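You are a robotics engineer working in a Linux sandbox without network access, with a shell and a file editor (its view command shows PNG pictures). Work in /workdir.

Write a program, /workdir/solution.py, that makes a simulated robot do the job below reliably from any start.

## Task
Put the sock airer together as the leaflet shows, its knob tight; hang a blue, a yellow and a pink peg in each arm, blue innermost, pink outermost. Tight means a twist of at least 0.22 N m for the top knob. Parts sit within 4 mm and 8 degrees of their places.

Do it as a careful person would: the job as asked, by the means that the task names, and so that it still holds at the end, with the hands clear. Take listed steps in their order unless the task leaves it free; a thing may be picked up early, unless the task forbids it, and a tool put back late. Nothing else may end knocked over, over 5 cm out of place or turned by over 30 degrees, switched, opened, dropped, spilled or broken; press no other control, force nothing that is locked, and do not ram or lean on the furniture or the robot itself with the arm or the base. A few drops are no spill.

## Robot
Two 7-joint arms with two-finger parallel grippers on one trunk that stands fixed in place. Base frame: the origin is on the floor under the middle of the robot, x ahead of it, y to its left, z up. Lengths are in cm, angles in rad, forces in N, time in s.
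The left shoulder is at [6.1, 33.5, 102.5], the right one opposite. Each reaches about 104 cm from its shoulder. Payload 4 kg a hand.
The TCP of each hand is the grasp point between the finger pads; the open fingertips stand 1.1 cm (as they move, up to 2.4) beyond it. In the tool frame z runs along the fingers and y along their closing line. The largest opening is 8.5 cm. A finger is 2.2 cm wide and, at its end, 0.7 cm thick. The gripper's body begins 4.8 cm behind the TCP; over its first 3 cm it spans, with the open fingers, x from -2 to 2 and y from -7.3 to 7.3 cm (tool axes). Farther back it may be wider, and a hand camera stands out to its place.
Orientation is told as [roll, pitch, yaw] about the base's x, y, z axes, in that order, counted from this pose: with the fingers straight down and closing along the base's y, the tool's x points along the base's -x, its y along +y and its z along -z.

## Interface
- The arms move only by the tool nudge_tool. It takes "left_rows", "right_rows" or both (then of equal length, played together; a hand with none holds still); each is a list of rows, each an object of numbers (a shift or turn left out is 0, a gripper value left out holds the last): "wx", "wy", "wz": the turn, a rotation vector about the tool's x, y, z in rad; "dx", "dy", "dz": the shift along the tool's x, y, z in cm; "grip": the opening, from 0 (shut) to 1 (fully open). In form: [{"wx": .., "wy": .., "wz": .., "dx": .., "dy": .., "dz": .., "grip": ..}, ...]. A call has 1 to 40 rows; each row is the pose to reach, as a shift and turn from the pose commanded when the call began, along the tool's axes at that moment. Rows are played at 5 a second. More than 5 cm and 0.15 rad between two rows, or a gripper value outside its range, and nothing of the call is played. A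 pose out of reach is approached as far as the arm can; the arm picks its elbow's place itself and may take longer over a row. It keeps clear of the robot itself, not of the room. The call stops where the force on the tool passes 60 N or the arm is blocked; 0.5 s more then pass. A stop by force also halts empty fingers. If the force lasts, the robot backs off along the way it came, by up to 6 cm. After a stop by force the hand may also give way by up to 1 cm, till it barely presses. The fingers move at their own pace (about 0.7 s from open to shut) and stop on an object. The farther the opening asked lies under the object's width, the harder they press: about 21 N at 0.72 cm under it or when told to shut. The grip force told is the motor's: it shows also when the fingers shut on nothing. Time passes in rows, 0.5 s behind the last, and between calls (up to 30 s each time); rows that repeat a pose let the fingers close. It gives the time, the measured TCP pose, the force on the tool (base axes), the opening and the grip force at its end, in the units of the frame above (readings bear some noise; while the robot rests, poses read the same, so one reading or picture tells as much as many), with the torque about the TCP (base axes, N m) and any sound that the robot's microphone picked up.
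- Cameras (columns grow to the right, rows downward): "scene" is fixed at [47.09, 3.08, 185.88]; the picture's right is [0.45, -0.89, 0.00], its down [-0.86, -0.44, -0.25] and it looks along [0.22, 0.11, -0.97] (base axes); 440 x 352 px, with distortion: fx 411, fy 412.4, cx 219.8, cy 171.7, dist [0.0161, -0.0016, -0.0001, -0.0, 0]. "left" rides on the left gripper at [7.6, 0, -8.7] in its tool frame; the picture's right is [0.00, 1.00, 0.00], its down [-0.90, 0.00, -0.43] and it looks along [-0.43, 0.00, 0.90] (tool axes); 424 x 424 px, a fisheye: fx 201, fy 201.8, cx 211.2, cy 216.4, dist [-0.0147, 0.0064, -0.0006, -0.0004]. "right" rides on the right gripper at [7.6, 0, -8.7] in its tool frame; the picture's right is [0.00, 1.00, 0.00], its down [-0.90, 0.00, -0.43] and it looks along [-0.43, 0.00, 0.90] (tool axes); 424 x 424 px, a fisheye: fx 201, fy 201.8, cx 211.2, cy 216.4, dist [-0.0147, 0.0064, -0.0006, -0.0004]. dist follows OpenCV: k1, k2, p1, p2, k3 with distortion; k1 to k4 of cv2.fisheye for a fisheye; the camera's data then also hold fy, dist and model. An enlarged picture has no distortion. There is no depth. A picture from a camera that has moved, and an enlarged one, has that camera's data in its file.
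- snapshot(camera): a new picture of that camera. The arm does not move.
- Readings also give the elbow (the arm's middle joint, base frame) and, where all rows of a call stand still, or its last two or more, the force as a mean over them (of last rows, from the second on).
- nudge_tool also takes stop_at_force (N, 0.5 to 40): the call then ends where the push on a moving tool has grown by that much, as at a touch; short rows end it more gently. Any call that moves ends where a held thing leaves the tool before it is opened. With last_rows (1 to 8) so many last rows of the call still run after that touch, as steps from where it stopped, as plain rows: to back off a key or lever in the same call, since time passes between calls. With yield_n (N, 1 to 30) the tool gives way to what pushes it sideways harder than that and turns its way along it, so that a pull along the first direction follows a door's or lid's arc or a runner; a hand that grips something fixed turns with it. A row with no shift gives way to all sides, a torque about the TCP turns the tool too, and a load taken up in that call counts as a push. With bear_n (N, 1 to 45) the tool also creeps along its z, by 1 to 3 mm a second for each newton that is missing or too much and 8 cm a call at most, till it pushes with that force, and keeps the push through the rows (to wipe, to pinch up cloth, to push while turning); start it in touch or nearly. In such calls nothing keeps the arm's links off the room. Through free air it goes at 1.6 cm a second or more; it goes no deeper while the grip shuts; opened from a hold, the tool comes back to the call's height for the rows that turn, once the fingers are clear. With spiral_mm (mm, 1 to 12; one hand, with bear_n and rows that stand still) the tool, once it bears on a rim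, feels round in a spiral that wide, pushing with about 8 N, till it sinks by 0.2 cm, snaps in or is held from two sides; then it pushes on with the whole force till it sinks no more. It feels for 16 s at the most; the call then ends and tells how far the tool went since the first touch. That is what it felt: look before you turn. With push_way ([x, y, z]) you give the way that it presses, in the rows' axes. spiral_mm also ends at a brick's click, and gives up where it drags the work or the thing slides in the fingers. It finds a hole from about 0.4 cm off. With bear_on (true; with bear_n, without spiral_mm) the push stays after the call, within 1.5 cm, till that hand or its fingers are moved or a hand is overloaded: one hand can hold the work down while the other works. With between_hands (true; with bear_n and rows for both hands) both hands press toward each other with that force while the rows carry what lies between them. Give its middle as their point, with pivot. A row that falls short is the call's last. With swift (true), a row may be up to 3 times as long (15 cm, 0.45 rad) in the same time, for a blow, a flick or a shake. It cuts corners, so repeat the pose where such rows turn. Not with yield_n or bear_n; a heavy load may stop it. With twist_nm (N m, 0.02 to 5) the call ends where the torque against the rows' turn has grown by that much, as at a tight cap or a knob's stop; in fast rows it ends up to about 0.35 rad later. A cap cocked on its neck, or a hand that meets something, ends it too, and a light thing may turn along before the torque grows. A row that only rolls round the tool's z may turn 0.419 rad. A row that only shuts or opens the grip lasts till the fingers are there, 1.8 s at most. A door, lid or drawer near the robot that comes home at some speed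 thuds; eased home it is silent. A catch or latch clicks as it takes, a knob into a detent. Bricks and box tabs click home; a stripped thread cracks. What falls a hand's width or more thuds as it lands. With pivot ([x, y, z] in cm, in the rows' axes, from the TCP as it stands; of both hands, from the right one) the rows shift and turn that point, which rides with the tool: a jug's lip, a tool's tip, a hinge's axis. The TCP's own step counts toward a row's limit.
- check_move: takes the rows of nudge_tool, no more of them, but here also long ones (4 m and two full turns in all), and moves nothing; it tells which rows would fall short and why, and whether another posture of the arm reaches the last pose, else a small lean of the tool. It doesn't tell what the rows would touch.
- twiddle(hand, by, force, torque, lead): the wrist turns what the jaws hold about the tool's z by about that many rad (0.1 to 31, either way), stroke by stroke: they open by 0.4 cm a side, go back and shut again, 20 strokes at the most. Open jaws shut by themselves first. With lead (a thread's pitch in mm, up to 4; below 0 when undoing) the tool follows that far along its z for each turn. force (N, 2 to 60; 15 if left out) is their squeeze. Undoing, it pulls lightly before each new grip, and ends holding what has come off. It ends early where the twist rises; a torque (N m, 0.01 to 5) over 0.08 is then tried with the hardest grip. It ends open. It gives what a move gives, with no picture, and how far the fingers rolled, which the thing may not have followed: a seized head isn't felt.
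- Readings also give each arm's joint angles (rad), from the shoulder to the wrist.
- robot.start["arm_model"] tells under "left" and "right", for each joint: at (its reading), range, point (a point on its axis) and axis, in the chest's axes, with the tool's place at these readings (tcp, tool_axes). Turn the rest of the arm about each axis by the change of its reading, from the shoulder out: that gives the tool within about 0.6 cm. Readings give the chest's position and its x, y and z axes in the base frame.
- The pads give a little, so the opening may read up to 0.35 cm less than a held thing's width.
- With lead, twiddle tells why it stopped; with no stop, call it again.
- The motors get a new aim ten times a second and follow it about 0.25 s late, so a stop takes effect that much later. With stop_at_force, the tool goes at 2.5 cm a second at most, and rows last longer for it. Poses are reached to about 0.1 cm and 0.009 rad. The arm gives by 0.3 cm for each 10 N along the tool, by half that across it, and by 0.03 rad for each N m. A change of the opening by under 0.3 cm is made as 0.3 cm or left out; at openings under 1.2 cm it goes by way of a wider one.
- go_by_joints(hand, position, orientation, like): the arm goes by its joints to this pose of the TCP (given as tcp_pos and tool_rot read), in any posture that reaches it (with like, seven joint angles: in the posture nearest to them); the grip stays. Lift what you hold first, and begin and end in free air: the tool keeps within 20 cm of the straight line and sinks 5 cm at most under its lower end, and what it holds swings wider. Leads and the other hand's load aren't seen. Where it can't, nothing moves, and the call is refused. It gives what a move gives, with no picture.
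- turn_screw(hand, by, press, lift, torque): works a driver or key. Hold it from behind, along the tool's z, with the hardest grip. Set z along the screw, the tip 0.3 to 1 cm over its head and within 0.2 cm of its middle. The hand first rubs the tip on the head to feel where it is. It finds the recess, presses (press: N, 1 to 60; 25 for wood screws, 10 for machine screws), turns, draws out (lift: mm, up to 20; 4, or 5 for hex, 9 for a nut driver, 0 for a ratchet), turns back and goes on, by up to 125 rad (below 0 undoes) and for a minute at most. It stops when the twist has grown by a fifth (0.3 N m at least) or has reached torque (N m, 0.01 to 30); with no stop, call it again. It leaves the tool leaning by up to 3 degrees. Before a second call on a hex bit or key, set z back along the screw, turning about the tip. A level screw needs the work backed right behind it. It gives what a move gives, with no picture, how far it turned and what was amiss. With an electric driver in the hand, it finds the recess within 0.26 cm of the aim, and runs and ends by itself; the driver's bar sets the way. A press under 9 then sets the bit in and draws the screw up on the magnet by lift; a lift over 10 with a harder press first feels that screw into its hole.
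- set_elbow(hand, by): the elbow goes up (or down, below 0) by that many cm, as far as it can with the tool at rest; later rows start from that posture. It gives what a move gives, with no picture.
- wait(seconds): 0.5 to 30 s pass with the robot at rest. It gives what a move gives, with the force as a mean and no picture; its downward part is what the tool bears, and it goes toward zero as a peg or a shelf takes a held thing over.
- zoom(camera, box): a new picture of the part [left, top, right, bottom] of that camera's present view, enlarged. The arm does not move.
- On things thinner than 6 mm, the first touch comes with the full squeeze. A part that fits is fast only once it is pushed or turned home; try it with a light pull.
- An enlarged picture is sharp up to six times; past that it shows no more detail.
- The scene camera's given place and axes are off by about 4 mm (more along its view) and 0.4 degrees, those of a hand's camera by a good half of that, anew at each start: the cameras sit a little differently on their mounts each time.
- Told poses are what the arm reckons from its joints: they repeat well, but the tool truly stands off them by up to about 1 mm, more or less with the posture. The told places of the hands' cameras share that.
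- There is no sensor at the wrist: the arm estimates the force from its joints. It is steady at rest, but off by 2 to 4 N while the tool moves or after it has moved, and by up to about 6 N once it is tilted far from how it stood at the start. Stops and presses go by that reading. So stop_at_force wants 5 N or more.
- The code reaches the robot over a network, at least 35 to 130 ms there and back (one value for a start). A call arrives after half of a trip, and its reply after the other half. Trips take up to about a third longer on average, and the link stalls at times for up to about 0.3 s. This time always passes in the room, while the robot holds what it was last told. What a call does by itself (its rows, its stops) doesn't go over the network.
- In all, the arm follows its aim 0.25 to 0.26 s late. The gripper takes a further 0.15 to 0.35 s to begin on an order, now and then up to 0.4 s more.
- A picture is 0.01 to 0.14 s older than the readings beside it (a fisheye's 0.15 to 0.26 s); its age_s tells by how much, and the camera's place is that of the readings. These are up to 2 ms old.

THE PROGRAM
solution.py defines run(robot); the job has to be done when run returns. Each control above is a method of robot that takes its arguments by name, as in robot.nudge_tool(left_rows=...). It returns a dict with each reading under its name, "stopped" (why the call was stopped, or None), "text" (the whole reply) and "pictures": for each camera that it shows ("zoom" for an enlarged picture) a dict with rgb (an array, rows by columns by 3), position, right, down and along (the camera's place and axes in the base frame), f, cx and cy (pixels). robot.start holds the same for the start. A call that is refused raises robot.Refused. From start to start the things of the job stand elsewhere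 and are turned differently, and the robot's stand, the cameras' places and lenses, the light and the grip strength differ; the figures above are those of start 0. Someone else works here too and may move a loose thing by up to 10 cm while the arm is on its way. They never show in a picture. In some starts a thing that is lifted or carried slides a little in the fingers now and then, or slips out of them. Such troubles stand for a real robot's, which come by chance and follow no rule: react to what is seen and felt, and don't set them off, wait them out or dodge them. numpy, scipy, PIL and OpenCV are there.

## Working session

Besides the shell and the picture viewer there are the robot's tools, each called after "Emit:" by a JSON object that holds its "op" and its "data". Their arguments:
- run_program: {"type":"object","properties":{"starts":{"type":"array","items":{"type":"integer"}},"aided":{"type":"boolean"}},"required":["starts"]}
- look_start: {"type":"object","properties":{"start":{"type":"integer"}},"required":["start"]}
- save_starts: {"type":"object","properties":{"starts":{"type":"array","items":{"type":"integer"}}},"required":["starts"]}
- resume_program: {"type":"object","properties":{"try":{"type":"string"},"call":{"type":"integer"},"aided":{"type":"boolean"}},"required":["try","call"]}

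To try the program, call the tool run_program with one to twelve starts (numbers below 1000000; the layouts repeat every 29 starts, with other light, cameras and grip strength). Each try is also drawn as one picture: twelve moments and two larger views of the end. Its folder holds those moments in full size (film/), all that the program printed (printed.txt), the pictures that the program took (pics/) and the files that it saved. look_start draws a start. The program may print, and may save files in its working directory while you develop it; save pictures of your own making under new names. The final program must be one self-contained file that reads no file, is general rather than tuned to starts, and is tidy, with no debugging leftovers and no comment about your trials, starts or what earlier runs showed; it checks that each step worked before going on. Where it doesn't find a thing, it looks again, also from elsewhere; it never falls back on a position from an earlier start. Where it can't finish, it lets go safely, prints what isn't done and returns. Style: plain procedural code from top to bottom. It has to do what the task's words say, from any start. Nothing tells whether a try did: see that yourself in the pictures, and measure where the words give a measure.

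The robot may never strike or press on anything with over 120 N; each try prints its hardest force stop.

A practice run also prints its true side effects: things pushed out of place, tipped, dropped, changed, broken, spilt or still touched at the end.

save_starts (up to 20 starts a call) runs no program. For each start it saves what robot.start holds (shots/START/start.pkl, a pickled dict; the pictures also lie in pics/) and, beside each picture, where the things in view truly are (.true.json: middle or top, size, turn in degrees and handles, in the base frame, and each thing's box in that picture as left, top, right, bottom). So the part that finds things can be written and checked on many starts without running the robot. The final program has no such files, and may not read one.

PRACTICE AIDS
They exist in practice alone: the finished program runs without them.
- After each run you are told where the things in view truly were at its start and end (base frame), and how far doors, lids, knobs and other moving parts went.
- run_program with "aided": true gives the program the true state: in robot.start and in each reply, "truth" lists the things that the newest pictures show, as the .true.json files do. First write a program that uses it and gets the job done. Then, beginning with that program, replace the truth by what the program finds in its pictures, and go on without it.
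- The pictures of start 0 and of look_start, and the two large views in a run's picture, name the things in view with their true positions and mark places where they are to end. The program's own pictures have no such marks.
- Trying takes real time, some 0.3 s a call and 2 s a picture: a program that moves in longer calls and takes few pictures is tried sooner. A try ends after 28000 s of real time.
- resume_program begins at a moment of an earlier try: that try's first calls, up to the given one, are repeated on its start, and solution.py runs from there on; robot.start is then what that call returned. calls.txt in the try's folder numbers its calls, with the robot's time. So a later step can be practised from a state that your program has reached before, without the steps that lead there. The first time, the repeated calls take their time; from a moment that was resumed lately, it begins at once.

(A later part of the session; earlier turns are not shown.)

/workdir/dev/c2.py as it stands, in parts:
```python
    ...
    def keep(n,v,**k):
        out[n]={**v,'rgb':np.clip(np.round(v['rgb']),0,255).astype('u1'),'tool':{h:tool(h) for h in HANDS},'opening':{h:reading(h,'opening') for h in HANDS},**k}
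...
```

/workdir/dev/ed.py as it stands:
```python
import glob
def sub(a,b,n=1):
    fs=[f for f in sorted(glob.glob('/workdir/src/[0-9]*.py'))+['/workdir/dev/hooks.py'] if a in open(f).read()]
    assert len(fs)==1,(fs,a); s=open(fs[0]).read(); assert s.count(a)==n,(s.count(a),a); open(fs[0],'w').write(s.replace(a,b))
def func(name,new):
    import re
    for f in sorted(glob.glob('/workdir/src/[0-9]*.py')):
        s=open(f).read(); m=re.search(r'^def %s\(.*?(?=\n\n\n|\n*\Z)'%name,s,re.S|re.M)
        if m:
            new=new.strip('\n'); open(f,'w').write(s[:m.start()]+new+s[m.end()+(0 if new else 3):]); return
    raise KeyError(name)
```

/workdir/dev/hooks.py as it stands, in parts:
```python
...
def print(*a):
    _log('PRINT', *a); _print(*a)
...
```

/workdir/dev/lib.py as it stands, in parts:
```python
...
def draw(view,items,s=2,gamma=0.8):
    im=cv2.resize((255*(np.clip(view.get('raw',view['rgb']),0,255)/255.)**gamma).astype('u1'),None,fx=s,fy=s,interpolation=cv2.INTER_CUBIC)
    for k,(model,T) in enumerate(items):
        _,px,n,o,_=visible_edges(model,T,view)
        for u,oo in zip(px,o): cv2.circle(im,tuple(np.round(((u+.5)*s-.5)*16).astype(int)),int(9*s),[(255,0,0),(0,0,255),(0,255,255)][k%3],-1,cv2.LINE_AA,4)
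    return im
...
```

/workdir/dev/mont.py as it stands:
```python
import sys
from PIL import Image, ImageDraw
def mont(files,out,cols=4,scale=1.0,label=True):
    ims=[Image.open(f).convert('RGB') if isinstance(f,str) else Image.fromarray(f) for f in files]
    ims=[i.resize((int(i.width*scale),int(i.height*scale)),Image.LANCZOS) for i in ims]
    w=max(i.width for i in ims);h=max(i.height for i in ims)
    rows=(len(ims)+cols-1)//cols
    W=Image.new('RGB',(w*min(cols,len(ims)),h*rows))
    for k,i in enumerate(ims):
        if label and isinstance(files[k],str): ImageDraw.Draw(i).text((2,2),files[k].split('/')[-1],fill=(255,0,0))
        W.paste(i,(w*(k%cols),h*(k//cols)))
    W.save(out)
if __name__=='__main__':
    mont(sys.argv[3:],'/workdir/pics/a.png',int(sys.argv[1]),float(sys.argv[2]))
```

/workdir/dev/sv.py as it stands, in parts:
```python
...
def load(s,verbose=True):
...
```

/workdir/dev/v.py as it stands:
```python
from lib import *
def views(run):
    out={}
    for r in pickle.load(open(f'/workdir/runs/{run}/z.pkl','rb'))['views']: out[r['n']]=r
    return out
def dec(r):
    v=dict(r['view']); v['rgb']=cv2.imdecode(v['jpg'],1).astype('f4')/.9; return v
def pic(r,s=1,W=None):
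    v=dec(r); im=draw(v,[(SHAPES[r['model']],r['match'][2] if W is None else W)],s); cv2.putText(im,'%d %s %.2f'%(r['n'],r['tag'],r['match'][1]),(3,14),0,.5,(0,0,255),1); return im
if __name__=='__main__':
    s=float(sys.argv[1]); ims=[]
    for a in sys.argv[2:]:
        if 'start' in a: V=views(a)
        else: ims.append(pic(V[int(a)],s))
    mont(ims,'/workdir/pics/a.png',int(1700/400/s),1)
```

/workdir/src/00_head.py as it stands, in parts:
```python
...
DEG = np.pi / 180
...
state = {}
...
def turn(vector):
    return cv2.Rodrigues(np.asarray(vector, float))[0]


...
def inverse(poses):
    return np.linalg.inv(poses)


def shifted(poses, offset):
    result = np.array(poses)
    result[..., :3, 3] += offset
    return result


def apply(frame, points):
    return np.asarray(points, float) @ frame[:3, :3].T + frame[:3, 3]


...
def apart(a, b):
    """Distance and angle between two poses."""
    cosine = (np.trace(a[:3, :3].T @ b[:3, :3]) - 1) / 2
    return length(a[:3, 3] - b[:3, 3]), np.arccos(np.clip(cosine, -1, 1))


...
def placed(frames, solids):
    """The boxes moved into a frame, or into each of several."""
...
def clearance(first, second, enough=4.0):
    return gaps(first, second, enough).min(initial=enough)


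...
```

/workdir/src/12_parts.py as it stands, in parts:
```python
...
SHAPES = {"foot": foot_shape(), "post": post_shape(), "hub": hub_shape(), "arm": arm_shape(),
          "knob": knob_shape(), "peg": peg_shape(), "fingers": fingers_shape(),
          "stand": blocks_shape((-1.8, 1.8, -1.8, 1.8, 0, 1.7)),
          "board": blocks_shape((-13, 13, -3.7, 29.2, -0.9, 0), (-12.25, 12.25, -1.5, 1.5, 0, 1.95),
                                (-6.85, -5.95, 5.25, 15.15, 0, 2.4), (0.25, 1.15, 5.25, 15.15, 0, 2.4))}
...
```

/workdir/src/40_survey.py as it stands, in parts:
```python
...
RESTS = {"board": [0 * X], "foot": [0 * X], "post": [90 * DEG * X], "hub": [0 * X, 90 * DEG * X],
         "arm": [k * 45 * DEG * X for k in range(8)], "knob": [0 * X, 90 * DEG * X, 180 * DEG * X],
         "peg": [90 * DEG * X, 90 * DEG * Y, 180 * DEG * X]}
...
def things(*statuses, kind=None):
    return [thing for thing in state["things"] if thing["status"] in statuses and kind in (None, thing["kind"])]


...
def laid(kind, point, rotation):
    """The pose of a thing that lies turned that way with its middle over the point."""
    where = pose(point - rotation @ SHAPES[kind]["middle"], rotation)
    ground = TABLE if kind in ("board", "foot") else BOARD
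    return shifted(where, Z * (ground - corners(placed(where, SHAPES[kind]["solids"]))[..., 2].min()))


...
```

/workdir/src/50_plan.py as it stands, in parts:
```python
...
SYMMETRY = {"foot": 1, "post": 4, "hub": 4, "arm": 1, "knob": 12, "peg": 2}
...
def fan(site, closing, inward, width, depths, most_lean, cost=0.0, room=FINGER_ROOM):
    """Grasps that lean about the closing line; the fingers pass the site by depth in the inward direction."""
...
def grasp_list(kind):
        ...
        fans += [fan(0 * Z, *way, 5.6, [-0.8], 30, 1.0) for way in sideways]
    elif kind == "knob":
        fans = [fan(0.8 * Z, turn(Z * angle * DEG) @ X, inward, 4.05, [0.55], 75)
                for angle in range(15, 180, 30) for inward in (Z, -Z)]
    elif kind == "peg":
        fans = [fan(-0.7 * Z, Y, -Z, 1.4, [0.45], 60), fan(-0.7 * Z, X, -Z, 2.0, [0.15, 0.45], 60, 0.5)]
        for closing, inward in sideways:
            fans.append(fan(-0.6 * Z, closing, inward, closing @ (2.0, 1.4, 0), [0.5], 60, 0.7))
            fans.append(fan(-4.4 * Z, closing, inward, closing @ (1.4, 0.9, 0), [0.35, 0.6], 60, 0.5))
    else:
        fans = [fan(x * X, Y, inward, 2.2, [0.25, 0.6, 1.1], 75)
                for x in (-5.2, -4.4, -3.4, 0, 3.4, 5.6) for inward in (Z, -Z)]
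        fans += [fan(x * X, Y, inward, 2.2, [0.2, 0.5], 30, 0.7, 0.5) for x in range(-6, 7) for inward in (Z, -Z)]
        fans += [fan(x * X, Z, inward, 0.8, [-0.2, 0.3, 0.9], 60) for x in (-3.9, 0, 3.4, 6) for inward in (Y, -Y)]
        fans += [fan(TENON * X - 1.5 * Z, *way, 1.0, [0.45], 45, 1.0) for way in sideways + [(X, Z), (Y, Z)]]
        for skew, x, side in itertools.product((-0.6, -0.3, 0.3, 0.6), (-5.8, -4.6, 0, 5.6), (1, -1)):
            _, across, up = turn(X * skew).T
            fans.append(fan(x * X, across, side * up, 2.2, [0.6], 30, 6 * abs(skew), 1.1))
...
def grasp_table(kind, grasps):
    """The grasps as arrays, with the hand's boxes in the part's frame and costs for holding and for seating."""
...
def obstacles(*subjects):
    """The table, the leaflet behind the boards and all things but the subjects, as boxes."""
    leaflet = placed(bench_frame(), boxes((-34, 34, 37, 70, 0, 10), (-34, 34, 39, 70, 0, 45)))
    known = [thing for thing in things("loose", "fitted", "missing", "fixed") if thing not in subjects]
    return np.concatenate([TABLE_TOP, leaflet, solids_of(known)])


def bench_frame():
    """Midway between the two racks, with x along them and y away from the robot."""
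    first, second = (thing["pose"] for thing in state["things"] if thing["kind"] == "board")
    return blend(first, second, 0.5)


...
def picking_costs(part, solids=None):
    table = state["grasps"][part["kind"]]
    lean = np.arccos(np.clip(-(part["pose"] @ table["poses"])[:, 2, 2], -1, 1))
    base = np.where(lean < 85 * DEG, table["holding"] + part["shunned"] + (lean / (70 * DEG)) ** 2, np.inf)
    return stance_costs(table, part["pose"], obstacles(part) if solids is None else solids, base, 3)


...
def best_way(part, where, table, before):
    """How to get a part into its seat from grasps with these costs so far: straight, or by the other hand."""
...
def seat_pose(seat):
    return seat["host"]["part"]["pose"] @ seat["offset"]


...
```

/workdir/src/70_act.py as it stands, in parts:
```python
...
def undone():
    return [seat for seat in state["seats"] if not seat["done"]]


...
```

```bash
cd /workdir && grep -E "PRINT|STEP|survey" runs/025_start67/log.txt | cut -c1-110 | tail -42 | head -32
```

```text
1030   1652 survey s223 right cpu 2 missing ['pink peg']
1037   1659 survey s224 right cpu 1 missing ['pink peg']
1044   1664 survey s225 right cpu 4 missing ['pink peg']
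1051   1673 survey s226 right cpu 1 missing ['pink peg']
1051   1673 STEP 25 pink peg 1 real 2495 cpu 326
1051   1673 PRINT Trying again: no pink peg is to be seen.
1079   1682 survey s227 scene cpu 7 missing ['pink peg']
1086   1699 survey s228 left cpu 3 missing ['pink peg']
1093   1706 survey s229 left cpu 1 missing ['pink peg']
1100   1711 survey s230 left cpu 4 missing ['pink peg']
1107   1720 survey s231 left cpu 1 missing ['pink peg']
1116   1736 survey s232 right cpu 2 missing ['pink peg']
1123   1742 survey s233 right cpu 1 missing ['pink peg']
1130   1748 survey s234 right cpu 3 missing ['pink peg']
1137   1755 survey s235 right cpu 2 missing ['pink peg']
1137   1755 STEP 26 pink peg 1 real 2613 cpu 358
1137   1755 PRINT Trying again: no pink peg is to be seen.
1167   1767 survey s236 scene cpu 9 missing ['pink peg']
1176   1789 survey s237 left cpu 2 missing ['pink peg']
1183   1796 survey s238 left cpu 1 missing ['pink peg']
1190   1802 survey s239 left cpu 3 missing ['pink peg']
1197   1810 survey s240 left cpu 1 missing ['pink peg']
1206   1825 survey s241 right cpu 2 missing ['pink peg']
1213   1832 survey s242 right cpu 1 missing ['pink peg']
1220   1838 survey s243 right cpu 5 missing ['pink peg']
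1227   1847 survey s244 right cpu 1 missing ['pink peg']
1227   1847 STEP 27 pink peg 1 real 2749 cpu 394
1227   1847 PRINT Trying again: no pink peg is to be seen.
1255   1856 survey s245 scene cpu 9 missing ['pink peg']
1262   1875 survey s246 left cpu 5 missing []
1262   1875 STEP 28 pink peg 1 real 2795 cpu 410
1269   1885 survey s247 left cpu 5 missing []
```

```bash
cd /workdir && grep -E "PRINT|STEP|heard|thud" runs/025_start67/log.txt | cut -c1-150 | sed -n 8,32p; grep -n "pink peg is not where" runs/025_start67/log.txt | head -1
```

```text
 240    420 STEP 7 knob 1 real 846 cpu 108
 319    709 STEP 8 blue peg 4 real 1195 cpu 119
 347    754 STEP 9 blue peg 3 real 1255 cpu 124
 377    801 STEP 10 blue peg 2 real 1321 cpu 129
 408    849 STEP 11 blue peg 1 real 1386 cpu 134
 423    885   ! nudge_tool right stopped in row 18 (right hand): the held thing left the tool; the commanded pose is now the measured one thud  [62.77
 423    885 PRINT Trying again: the blue peg left the right hand.
 451    891 STEP 12 blue peg 1 real 1447 cpu 151
 459    913 PRINT Trying again: no hand can take the blue peg.
 489    926 STEP 13 blue peg 1 real 1504 cpu 169
 495    951 PRINT Trying again: the blue peg is not where it was.
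 523    957 STEP 14 blue peg 1 real 1559 cpu 184
 540   1010   ! nudge_tool left None thud, thud  [65.92, 5.27, 98.51] F [1.5, -2.2, 0.8] M [-0.03, 0.39, 0.6]
 569   1048 STEP 15 yellow peg 4 real 1656 cpu 193
 600   1098 STEP 16 yellow peg 3 real 1719 cpu 199
 631   1149 STEP 17 yellow peg 2 real 1796 cpu 204
 663   1206 STEP 18 yellow peg 1 real 1872 cpu 209
 692   1258 STEP 19 pink peg 4 real 1940 cpu 214
 719   1302 STEP 20 pink peg 3 real 2004 cpu 219
 753   1355 STEP 21 pink peg 2 real 2085 cpu 223
 759   1371 PRINT Trying again: the pink peg is not where it was.
 847   1456 STEP 22 pink peg 2 real 2210 cpu 257
 874   1500 STEP 23 pink peg 1 real 2271 cpu 261
 874   1500 PRINT Trying again: no pink peg is to be seen.
 961   1584 STEP 24 pink peg 1 real 2383 cpu 294
445: 759   1371 PRINT Trying again: the pink peg is not where it was.
```

```bash
cd /workdir && dev/lg 025_start67 408 569 200; ls runs/025_start67 | tr '\n' ' '
```

```text
 408 849 v108 seated left q0.70 e2.6 blue peg#8 [69.05 12.79 89.25] y0.1 t0.3 ERR [-0.05 -0.01 0.05] y0 t-2
 408 849 rise 0.15
 408 849 STEP 11 blue peg 1 real 1386 cpu 134
 408 849 way blue peg right cost 1.8 g4 at [-0.98 0. 1.32] z [0.5 0. -0.87] y [0. 1. 0.] hold 0.4
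 414 868 v109 loose right q0.68 e2.9 blue peg#7 [58.02 -24.98 75.9] y-88.6 t0.0
 418 875 press None left [-0.02 0.03 -0.] F [-1.3 -2.9 0.] 
 419 875 v110 loose right q0.49 e1.1 blue peg#7 [58.02 -24.87 75.9] y-88.1 t0.0
 422 879 v111 load right q0.60 e3.2 blue peg#7 [58.06 -25.28 78.8] y-88.2 t6.6
 422 879 way blue peg right cost 1.6 g0 at [-0.96 -0.03 1.22] z [0.51 -0. -0.86] y [-0. 1. -0.] hold 0.3
 423 885 ! row 18 the held thing left the tool; the commanded pose is now the measured one thud [62.77, -11.55, 99.98] F [-0.1, -2.7, -0.1] M [0.32, -0.11, -0.29]
 423 885 PRINT Trying again: the blue peg left the right hand.
 451 891 survey s112 scene cpu 11 missing []
 451 891 STEP 12 blue peg 1 real 1447 cpu 151
 451 891 way blue peg left cost inf g0 at [-1.7 0. 0.84] z [0.87 0. -0.5] y [0. 1. 0.] hold 0.5
 459 913 survey s113 right cpu 5 missing []
 459 913 PRINT Trying again: no hand can take the blue peg.
 489 926 survey s114 scene cpu 11 missing []
 489 926 STEP 13 blue peg 1 real 1504 cpu 169
 489 926 way blue peg right cost 16.1 HANDOVER g261 at [1.87 0. -5.38] z [-0.87 0. 0.5] y [-0. -1. -0.] hold 0.7
 495 951 v115 loose right q0.38 e0.5 blue peg#7 [59.06 -20.02 73.8] y-140.8 t98.6
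 495 951 PRINT Trying again: the blue peg is not where it was.
 523 957 survey s116 scene cpu 11 missing []
 523 957 STEP 14 blue peg 1 real 1559 cpu 184
 523 957 way blue peg left cost 3.8 g2 at [-1.38 0. 1.14] z [0.71 0. -0.71] y [0. 1. 0.] hold 0.5
 527 985 v117 loose left q0.61 e2.0 blue peg#7 [59.2 -19.62 75.33] y-107.6 t83.1
 527 985 way blue peg left cost 5.7 g18 at [0. 1.68 1.13] z [0. -0.87 -0.5] y [1. 0. 0.] hold 2.1
 531 990 v118 loose left q0.43 e0.9 blue peg#7 [59.22 -19.65 75.31] y-107.8 t82.4
 535 998 press None left [0.03 -0.01 0.01] F [0.1 -0.7 0.9] 
 536 998 v119 loose left q0.41 e0.7 blue peg#7 [59.15 -19.65 75.31] y-107.2 t80.5
 539 1002 v120 load left q0.75 e5.9 blue peg#7 [59.09 -19.62 77.33] y-108.0 t81.1
 539 1002 way blue peg left cost 2.9 g0 at [-0.01 1.59 1.04] z [-0. -0.85 -0.52] y [1. 0. -0.] hold 1.0
 539 1002 route left n [12, 106, 3] room -0.2 (-0.2 2.5) strain [0.0, 1.4, 1.4] cpu 0.6
 540 1010 ! nudge_tool left None thud, thud [65.92, 5.27, 98.51] F [1.5, -2.2, 0.8] M [-0.03, 0.39, 0.6]
 543 1013 v121 host left q0.82 e29.8 arm#20 [62.7 4.82 89.29] y-89.7 t0.2 ERR [-0.1 0.12 -0.01] y0 t0
 544 1013 v122 load left q0.78 e6.4 blue peg#7 [67.7 6.51 95.] y89.0 t0.4
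 547 1016 v123 load left q0.76 e6.2 blue peg#7 [62.68 6.61 95.03] y90.5 t0.2
 549 1020 press None left [0.01 -0.1 5.41] F [0.5 -2.2 3.1] off seat [0.01 -0.11 4.55]
 550 1020 v124 load left q0.79 e6.3 blue peg#7 [62.7 6.5 93.64] y90.1 t0.3
 551 1022 way blue peg left cost 2.9 g0 at [-0.01 1.62 1.01] z [-0. -0.86 -0.51] y [1. 0. -0.] hold 1.1
 554 1026 v125 host left q0.84 e30.7 arm#20 [62.79 4.83 89.3] y-89.6 t0.2 ERR [-0.11 0.03 -0.] y0 t0
 555 1026 v126 load left q0.76 e6.2 blue peg#7 [67.64 6.71 94.97] y90.6 t0.6
 558 1030 v127 load left q0.77 e6.2 blue peg#7 [62.73 6.66 94.93] y90.3 t0.7
 562 1038 press None left [-0. 0.04 4.32] F [2.7 -0.7 -3.4] off seat [-0.04 0.06 3.45]
 563 1038 v128 load left q0.74 e5.3 blue peg#7 [62.88 6.68 92.5] y90.2 t2.0
 564 1044 press None left [0.07 -0.26 1.55] F [2. -1.6 0.3] off seat [0.05 -0.2 -0.08]
 565 1044 v129 load left q0.77 e5.2 blue peg#7 [62.99 6.43 88.97] y90.4 t2.8
 568 1048 v130 host left q0.86 e25.8 arm#20 [62.72 4.9 89.3] y-89.4 t0.2 ERR [-0.18 0.1 0.] y1 t0
 569 1048 v131 seated left q0.57 e2.9 blue peg#7 [62.71 6.67 89.13] y-88.7 t0.2
 569 1048 rise 0.03
 569 1048 STEP 15 yellow peg 4 real 1656 cpu 193
 569 1048 way yellow peg left cost 0.8 g9 at [0. 0. 1.26] z [0. 0. -1.] y [-0. -1. -0.] hold 0.2
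calls.txt film film.png log.txt printed.txt s1.jpg s112.jpg s113.jpg s114.jpg s116.jpg s191.jpg s191.pkl s192.jpg s192.pkl s193.jpg s193.pkl s194.jpg s194.pkl s195.jpg s195.pkl s196.jpg s196.pkl s197.jpg s197.pkl s198.jpg s198.pkl s199.jpg s199.pkl s2.jpg s209.jpg s209.pkl s210.jpg s210.pkl s211.jpg s211.pkl s212.jpg s212.pkl s213.jpg s213.pkl s214.jpg s214.pkl s215.jpg s215.pkl s216.jpg s216.pkl s217.jpg s217.pkl s218.jpg s218.pkl s219.jpg s219.pkl s220.jpg s220.pkl s221.jpg s221.pkl s222.jpg s222.pkl s223.jpg s223.pkl s224.jpg s224.pkl s225.jpg s225.pkl s226.jpg s226.pkl s227.jpg s227.pkl s228.jpg s228.pkl s229.jpg s229.pkl s230.jpg s230.pkl s231.jpg s231.pkl s232.jpg s232.pkl s233.jpg s233.pkl s234.jpg s234.pkl s235.jpg s235.pkl s236.jpg s236.pkl s237.jpg s237.pkl s238.jpg s238.pkl s239.jpg s239.pkl s240.jpg s240.pkl s241.jpg s241.pkl s242.jpg s242.pkl s243.jpg s243.pkl s244.jpg s244.pkl s245.jpg s245.pkl s246.jpg s247.jpg s248.jpg s249.jpg s250.jpg s251.jpg s3.jpg solution.py z.pkl 
```

```bash
cd /workdir && grep -E "PRINT|STEP|survey" runs/025_start4/log.txt | cut -c1-110 | tail -32 | head -14; cat > dev/t11.py <<'E'
from lib import *
z=pickle.load(open(f'/workdir/runs/{sys.argv[1]}/z.pkl','rb'))
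state.update(pickle.loads(z['states'][int(sys.argv[2])][1]))
state["grasps"] = {kind: grasp_table(kind, grasp_list(kind)) for kind in SYMMETRY}
for p in things('loose',kind='peg'):
    if not p['standing']:
        b=min(things('loose',kind='board'),key=lambda b:apart(b['pose'],p['pose'])[0])
        print(p['name'],'\n',(inverse(b['pose'])@p['pose'])[:3]); c=picking_costs(p); print(c.min(1),np.isfinite(c).sum(1))
        print([apply(inverse(b['pose']),t['pose'][:3,3]).round(1).tolist() for t in things('loose',kind='peg') if apart(t['pose'],p['pose'])[0]<14])
        T=state['grasps']['peg']
        for s in range(2):
          for g in np.argsort(c[s])[:3]:
            if np.isfinite(c[s,g]): print(s,g,'%.1f'%c[s,g],T['poses'][g][:3,3],T['poses'][g][:3,2],T['poses'][g][:3,1])
        seat=[s for s in undone() if s['name']==p['name']][0]
        t=time.time(); w=best_way(p,seat_pose(seat),T,c); print({k:v for k,v in w.items() if k!='meeting'},time.time()-t)
E
cd dev; export OMP_NUM_THREADS=1 OPENBLAS_NUM_THREADS=1; python t11.py 025_start4 -1; python t11.py 025_start67 12;  python t11.py 025_start67 14
```

```text
 465    953 STEP 11 blue peg 2 real 1656 cpu 203
 499   1014 STEP 12 blue peg 1 real 1727 cpu 209
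 507   1021 survey s122 left cpu 5 missing []
 507   1021 PRINT Trying again: no hand can take the blue peg.
 535   1032 survey s123 scene cpu 13 missing []
 535   1032 STEP 13 blue peg 1 real 1778 cpu 230
 542   1055 survey s124 left cpu 4 missing []
 542   1055 PRINT Trying again: no hand can take the blue peg.
 572   1067 survey s125 scene cpu 13 missing []
 572   1067 STEP 14 blue peg 1 real 1834 cpu 250
 581   1091 survey s126 left cpu 4 missing []
 581   1091 PRINT Trying again: no hand can take the blue peg.
 609   1101 survey s127 scene cpu 14 missing []
 609   1101 STEP 15 blue peg 1 real 1888 cpu 271
blue peg 
 [[ 0.018 -0.318  0.948 -0.522]
 [-0.302  0.902  0.308  4.529]
 [-0.953 -0.292 -0.08   1.227]]
[1.983   inf] [32  0]
[[-0.5, 4.5, 1.2], [-2.1, -0.0, 6.0], [2.1, 0.0, 6.0], [-10.5, 0.0, 6.0], [6.1, -0.0, 6.0]]
0 170 2.0 [-1.908  0.    -0.6  ] [1. 0. 0.] [0. 1. 0.]
0 171 2.0 [-1.908  0.    -0.6  ] [1. 0. 0.] [-0. -1. -0.]
0 173 2.2 [-2.009  0.    -0.093] [ 0.966  0.    -0.259] [-0. -1. -0.]
{'cost': np.float64(10.540425673046007), 'hand': 'left', 'grasp': np.int64(205), 'taken': np.int64(13)} 0.19474244117736816
yellow peg 
 [[  0.012  -1.      0.001 -10.013]
 [ -1.     -0.012  -0.      0.029]
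 [  0.     -0.001  -1.     -0.007]]
[1.22  2.054] [14 22]
[[-10.0, 0.0, -0.0], [-6.3, 0.0, 6.0], [2.1, 0.0, 6.0]]
0 269 1.2 [ 1.394  0.    -6.098] [-0.5    0.     0.866] [-0. -1. -0.]
0 267 1.5 [ 1.644  0.    -6.098] [-0.5    0.     0.866] [-0. -1. -0.]
0 268 1.5 [ 1.394  0.    -6.098] [-0.5    0.     0.866] [0. 1. 0.]
1 261 2.1 [ 1.873  0.    -5.381] [-0.866  0.     0.5  ] [-0. -1. -0.]
1 260 2.2 [ 1.873  0.    -5.381] [-0.866  0.     0.5  ] [0. 1. 0.]
1 257 2.2 [ 1.913  0.    -4.908] [-0.966  0.     0.259] [-0. -1. -0.]
{'cost': np.float64(8.241488315437797), 'hand': 'right', 'grasp': np.int64(261), 'taken': np.int64(10)} 0.2690553665161133
blue peg 
 [[-0.212  0.923 -0.322  0.392]
 [-0.009 -0.331 -0.944 -1.563]
 [-0.977 -0.197  0.078  1.296]]
[inf inf] [0 0]
[[0.4, -1.6, 1.3], [-10.5, -0.1, 6.0], [10.5, -0.0, 6.0], [2.2, -0.0, 6.0], [-6.1, -0.0, 6.0]]
{'cost': np.float64(inf), 'hand': 'left', 'grasp': np.int64(0), 'position': np.int64(0)} 0.04947829246520996
blue peg 
 [[-0.196  0.929 -0.315  0.035]
 [ 0.034 -0.314 -0.949 -1.54 ]
 [-0.98  -0.197  0.03   3.088]]
[1.027 0.879] [15 13]
[[0.0, -1.5, 3.1], [-10.5, -0.1, 6.0], [10.5, -0.0, 6.0], [2.2, -0.0, 6.0], [-6.1, -0.0, 6.0]]
0 0 1.0 [-1.695  0.     0.842] [ 0.866  0.    -0.5  ] [0. 1. 0.]
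0 1 1.8 [-1.695  0.     0.842] [ 0.866  0.    -0.5  ] [-0. -1. -0.]
0 2 2.2 [-1.384  0.     1.144] [ 0.707  0.    -0.707] [0. 1. 0.]
1 194 0.9 [-1.913  0.    -4.908] [0.966 0.    0.259] [0. 1. 0.]
1 192 1.0 [-2.163  0.    -4.908] [0.966 0.    0.259] [0. 1. 0.]
1 196 1.1 [-2.061  0.    -4.4  ] [1. 0. 0.] [0. 1. 0.]
{'cost': np.float64(3.8166377191049374), 'hand': 'left', 'grasp': np.int64(2), 'position': np.int64(0)} 0.01436924934387207
```

```bash
cd /workdir/dev; export OMP_NUM_THREADS=1 OPENBLAS_NUM_THREADS=1; for k in 11 12 13 15; do python t11.py 025_start4 $k | head -7; done; python - <<'E'
import cv2,numpy as np
ims=[cv2.imread(f'/workdir/runs/025_start4/s{n}.jpg') for n in (122,124)]
cv2.imwrite('/workdir/pics/a.png',np.hstack([cv2.resize(i[250:550,250:550],None,fx=2.6,fy=2.6,interpolation=cv2.INTER_CUBIC) for i in ims]))
E
```

```text
blue peg 
 [[-0.301 -0.09   0.95  -0.646]
 [ 0.95  -0.119  0.289  4.473]
 [ 0.087  0.989  0.121  1.244]]
[inf inf] [0 0]
[[-0.6, 4.5, 1.2], [-2.1, 0.0, 6.0], [2.1, 0.0, 6.0], [-10.5, 0.0, 6.0], [6.1, -0.0, 6.0]]
{'cost': np.float64(inf), 'hand': 'left', 'grasp': np.int64(0), 'position': np.int64(0)} 0.038652896881103516
blue peg 
 [[-0.301 -0.09   0.95  -0.646]
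 [ 0.95  -0.119  0.289  4.473]
 [ 0.087  0.989  0.121  1.244]]
[inf inf] [0 0]
[[-0.6, 4.5, 1.2], [-2.1, 0.0, 6.0], [2.1, 0.0, 6.0], [-10.5, 0.0, 6.0], [6.1, -0.0, 6.0]]
{'cost': np.float64(inf), 'hand': 'left', 'grasp': np.int64(0), 'position': np.int64(0)} 0.040149688720703125
blue peg 
 [[-0.297 -0.091  0.951 -0.641]
 [ 0.951 -0.119  0.285  4.457]
 [ 0.088  0.989  0.122  1.243]]
[inf inf] [0 0]
[[-0.6, 4.5, 1.2], [-2.1, 0.0, 6.0], [2.1, 0.0, 6.0], [-10.5, 0.0, 6.0], [6.3, 0.0, 6.0]]
{'cost': np.float64(inf), 'hand': 'left', 'grasp': np.int64(0), 'position': np.int64(0)} 0.043195486068725586
blue peg 
 [[-0.259  0.233  0.938 -0.631]
 [ 0.23  -0.928  0.294  4.462]
 [ 0.938  0.292  0.186  1.971]]
[1.459   inf] [24  0]
[[-0.6, 4.5, 2.0], [-2.1, 0.0, 6.0], [2.1, 0.0, 6.0], [-10.5, 0.0, 6.0], [6.3, 0.0, 6.0]]
0 223 1.5 [ 2.009  0.    -0.093] [-0.966  0.    -0.259] [-0. -1. -0.]
```

View /workdir/pics/a.png

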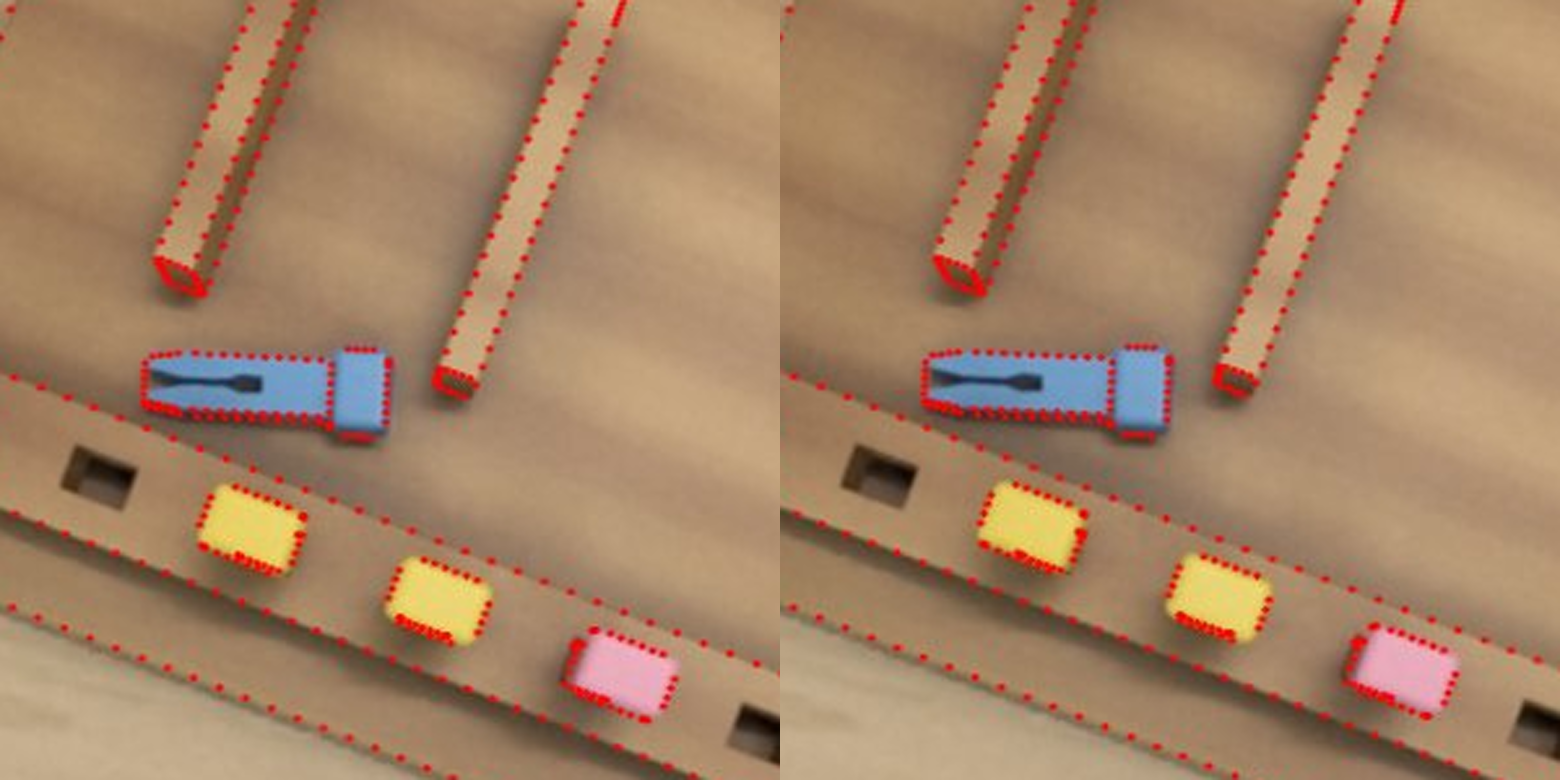

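```bash
cd /workdir/dev; export OMP_NUM_THREADS=1 OPENBLAS_NUM_THREADS=1; cat > mc.py <<'E'
"""map of where a dropped part can be taken: mc.py run step kindname"""
from lib import *
z=pickle.load(open(f'/workdir/runs/{sys.argv[1]}/z.pkl','rb'))
state.update(pickle.loads(z['states'][int(sys.argv[2])][1]))
state["grasps"] = {kind: grasp_table(kind, grasp_list(kind)) for kind in SYMMETRY}
seat=undone()[0]; p=[t for t in things('loose') if t['name']==seat['name']][0]; kind=p['kind']; T=state['grasps'][kind]; p['shunned']=0.0
print(p['name'],len(T['poses']),'foot',apply(inverse(bench_frame()),things('fitted')[0]['pose'][:3,3]))
B=bench_frame(); sol=obstacles(p); rng=np.random.default_rng(0); bad=tot=0; t0=time.time()
for y in list(range(20,7,-3))+[6,4.5,3,-3,-5]:
    row=''
    for x in range(-36,37,3):
        n=m=0
        for k in range(12):
            W=laid(kind,apply(B,(x+rng.uniform(-1.5,1.5),y+rng.uniform(-.7,.7),0)),turn(Z*rng.uniform(0,7))@turn(RESTS[kind][int(rng.random()<.25)*(len(RESTS[kind])>1)]))
            for dz in (-.9,0,.9):
                V=shifted(W,dz*Z)
                if clearance(placed(V,SHAPES[kind]['solids']),sol)>-.03: break
            else: continue
            p['pose']=V; p['standing']=False; c=picking_costs(p); n+=1
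            m+= not (c.min()<8 and (len(sys.argv)<4 or np.isfinite(best_way(p,seat_pose(seat),T,c)['cost'])))
            if n==3: break
        row+=' ' if not n else '.' if not m else str(m); bad+=m; tot+=n
    print('%5.1f'%y,row)
print(bad,tot,'%.0fs'%(time.time()-t0))
E
python mc.py 025_start67 9 & python mc.py 025_start4 9 > /tmp/b.txt; wait; cat /tmp/b.txt
```

```text
blue peg 270 foot [-0.28   5.314 -0.964]
 20.0 ...1.....12112111..11....
 17.0 ..........122211.21..1...
 14.0 .. .......2332331..1.....
 11.0 11 ....1.3223233121. 111.
  8.0 .. .....123312222.1.1 . .
  6.0 ........1.11 131.1.. .1 .
  4.5 3132211..1.1 1211....1...
  3.0    1  1...22 12.121221112
 -3.0 .1..11....1.1.1.21.      
 -5.0 .....................311.
159 654 6s
blue peg 270 foot [-0.039  3.291 -0.951]
 20.0 .1.. .1.111222.2.1...1...
 17.0 1..  .....331321...1...1.
 14.0 ..........22331....11.. .
 11.0 1. .......11322111.. .. .
  8.0 2. ....111122313.1..11...
  6.0 .. ....12122.32222.21123 
  4.5  . ....1.111 11132.1     
  3.0 ..3......112 1..323      
 -3.0       ....1..122...1.....
 -5.0       ...................
141 618 7s
```

```bash
cd /workdir; export OMP_NUM_THREADS=1 OPENBLAS_NUM_THREADS=1; cp -r src /tmp/src_025; python - <<'E'
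import sys; sys.path.insert(0,'dev')
from ed import *
sub('''            fans.append(fan(-4.4 * Z, closing, inward, closing @ (1.4, 0.9, 0), [0.35, 0.6], 60, 0.5))
''','''            shank = closing @ (1.4, 0.9, 0)
            fans.append(fan(-4.4 * Z, closing, inward, shank, [0.35, 0.6], 60, 0.5))
            fans.append(fan(-3 * Z, Z, inward, 6.0, [0.35], 60, 2.0, 1.2))
            for z, skew in itertools.product((-2.7, -5.3), (0.2 * Z, -0.2 * Z, 0.35 * inward, -0.35 * inward)):
                fans.append(fan(z * Z, turn(skew) @ closing, turn(skew) @ inward, shank, [0.3], 60, 2.5, 1.4))
''')
E
cd dev; sed -i 's/c.min()<8/c.min()<11/' mc.py; python mc.py 025_start67 9 & python mc.py 025_start4 9 > /tmp/b.txt; wait; cat /tmp/b.txt;  python mc.py 025_start67 20
```

```text
blue peg 918 foot [-0.28   5.314 -0.964]
 20.0 ...............1.........
 17.0 ...........121...........
 14.0 .. ........311.21........
 11.0 .. .......1.1221.... ....
  8.0 .. .........121...... . .
  6.0 ...........1 13..... .. .
  4.5 ..11.......1 ............
  3.0    1  .....1 ......21....
 -3.0 ...................      
 -5.0 .........................
37 654 24s
blue peg 918 foot [-0.039  3.291 -0.951]
 20.0 .... ....................
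 17.0 ...  .......11...........
 14.0 ...........213......1.. .
 11.0 .. ........12.2..... .. .
  8.0 .. .........11...........
  6.0 .. ........2.2.1......11 
  4.5  . ........1 .......     
  3.0 ..1......... ......      
 -3.0       ...................
 -5.0       ...................
25 618 26s
pink peg 918 foot [-0.188  5.283 -0.963]
 20.0 ...............1.........
 17.0 ...........121....1......
 14.0 .. ........311.21........
 11.0 .. ........2111........ .
  8.0 ...........11211.........
  6.0 ............ 11..... ....
  4.5 ..1........1 ..1....1....
  3.0  1  1 ......1............
 -3.0 ............1......  .   
 -5.0 .........................
35 666 26s
```

```bash
cd /workdir; dev/lg 025_start86 352 392 150 | grep -v "moved in"; dev/lg 025_start86 460 530 150 | grep -v "moved in"
```

```text
 352 632 v84 seated right q0.87 e23.6 arm#20 [66.67 19.84 89.06] y91.9 t0.3 ERR [0.07 -0.16 -0.14] y-0 t-1
 352 632 rise 0.00
 352 632 STEP 8 knob 1 real 1370 cpu 245
 352 632 way knob right cost 9.7 HANDOVER g141 at [0.44 0.12 -0.97] z [-0.25 -0.07 0.97] y [0.26 -0.97 -0.] hold 0.2
 356 642 v85 loose right q0.47 e1.4 knob#21 [79.06 -28.65 74.33] y-141.0 t179.3
 360 650 press None left [0.03 0.05 -0.05] F [0.8 0.8 -0.5] 
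 361 650 v86 loose right q0.56 e3.3 knob#21 [79.01 -28.69 74.3] y-141.7 t177.2
 364 654 v87 load right q0.62 e5.0 knob#21 [79.02 -28.72 76.3] y-141.7 t177.8
 364 654 way knob right cost 6.6 HANDOVER g0 at [0.35 0.1 -1.1] z [-0.2 -0.05 0.98] y [0.25 -0.97 0.] hold 0.2
 367 662 v88 load right q0.66 e6.0 knob#21 [76.1 -0.38 102.71] y-177.5 t82.9
 371 672 v89 load left q0.74 e4.9 knob#21 [76.11 -0.26 102.82] y-178.2 t83.6
 375 680 press None left [0.01 0.02 -0.] F [-0.3 -0.7 0.] 
 376 680 v90 load left q0.68 e4.9 knob#21 [76.08 -0.31 102.8] y179.8 t84.2
 382 692 v91 load left q0.71 e6.5 knob#21 [76.04 -0.34 102.8] y179.4 t83.7
 382 692 way knob left cost 0.9 g0 at [0.15 -0.49 2.7] z [-0.09 0.28 -0.96] y [0.97 0.26 -0.02] hold 0.1
 385 699 v92 host left q0.70 e9.7 hub#4 [66.93 11.94 88.81] y-178.1 t0.1 ERR [0.03 -0.06 0.01] y-0 t0
 386 699 v93 load left q0.63 e5.2 knob#21 [65.7 13.96 93.38] y-119.4 t0.3
 390 706 press None left [0.05 -0.05 3.23] F [-3.2 0. 1.6] off seat [-0.01 -0.03 2.02]
 391 706 v94 load left q0.64 e5.4 knob#21 [66.91 11.91 92.72] y-118.3 t0.4
 392 708 way knob left cost 0.9 g0 at [0.14 -0.49 2.69] z [-0.09 0.28 -0.96] y [0.97 0.26 -0.02] hold 0.1
 460 798 press None left [0.07 -0.09 3.22] F [-2.5 -0.4 1.] off seat [-0.03 -0.26 2.06]
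 461 798 v115 load left q0.68 e6.0 knob#21 [66.9 11.69 92.74] y-118.8 t0.3
 465 811 press None left [0.11 0. 1.58] F [-2.4 -1.1 1.7] off seat [18.13 36.43 -17.12]
 467 814 PRINT Trying again: the knob has to be taken anew.
 495 821 survey s116 scene cpu 17 missing []
 495 821 STEP 9 knob 1 real 1657 cpu 287
 495 821 way knob left cost 11.8 HANDOVER g7 at [0.23 -0.85 -0.95] z [-0.13 0.48 0.87] y [-0.97 -0.26 -0.] hold 0.2
 499 852 v117 loose left q0.72 e5.7 knob#21 [85.19 48.4 75.1] y134.7 t180.0
 499 852 way knob left cost 7.7 HANDOVER g7 at [0.23 -0.85 -0.95] z [-0.13 0.48 0.87] y [-0.97 -0.26 -0.] hold 0.2
 502 856 v118 loose left q0.73 e5.7 knob#21 [85.18 48.4 75.1] y134.7 t180.0
 506 863 press None left [0.02 0.02 0.02] F [-1.7 0.2 0.6] 
 507 863 v119 loose left q0.67 e4.9 knob#21 [85.18 48.42 75.1] y134.6 t180.0
 510 868 v120 load left q0.67 e5.0 knob#21 [85.19 48.4 77.05] y134.6 t179.7
 510 868 way knob left cost 7.3 HANDOVER g0 at [0.24 -0.86 -1.] z [-0.13 0.48 0.87] y [-0.97 -0.25 -0.] hold 0.2
 513 875 v121 load left q0.69 e5.2 knob#21 [76.06 0.94 102.93] y154.5 t95.2
 516 882 v122 load right q0.61 e4.3 knob#21 [76.03 0.78 102.83] y152.4 t95.8
 520 890 press None left [-0.03 0.01 -0.03] F [-1.5 -1.1 0.8] 
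 521 890 v123 load right q0.57 e3.7 knob#21 [76.07 0.73 102.85] y154.4 t95.0
 528 904 v124 load right q0.46 e2.8 knob#21 [76.05 0.72 102.77] y158.4 t93.5
 528 904 way knob right cost 1.8 g0 at [-0.84 -0.28 2.63] z [0.45 0.12 -0.89] y [-0.26 0.96 -0.01] hold 0.1
```

```bash
cd /workdir/dev; cat > t12.py <<'E'
from v import *
import os
ims=[];keep=[]
for run in sorted(glob.glob('/workdir/runs/02[0-5]*')):
    if not os.path.exists(run+'/z.pkl'): continue
    V=[r for r in views(os.path.basename(run)).values() if r['kind']=='knob' and r['tag']=='loose']
    for r in V: keep.append((os.path.basename(run),r))
pickle.dump(keep,open('/workdir/dev/knobs.pkl','wb')); print(len(keep))
for n,r in [k for k in keep if k[0][:3]=='025'][:32]:
    v=dec(r); im=draw(v,[],.5,.6); cv2.putText(im,'%s %d t%.0f'%(n[9:],r['n'],np.arccos(np.clip(r['match'][2][2,2],-1,1))/DEG),(3,14),0,.5,(0,0,255),1); ims.append(im)
mont(ims,'/workdir/pics/a.png',8,1)
E
python t12.py
```

```text
66
```

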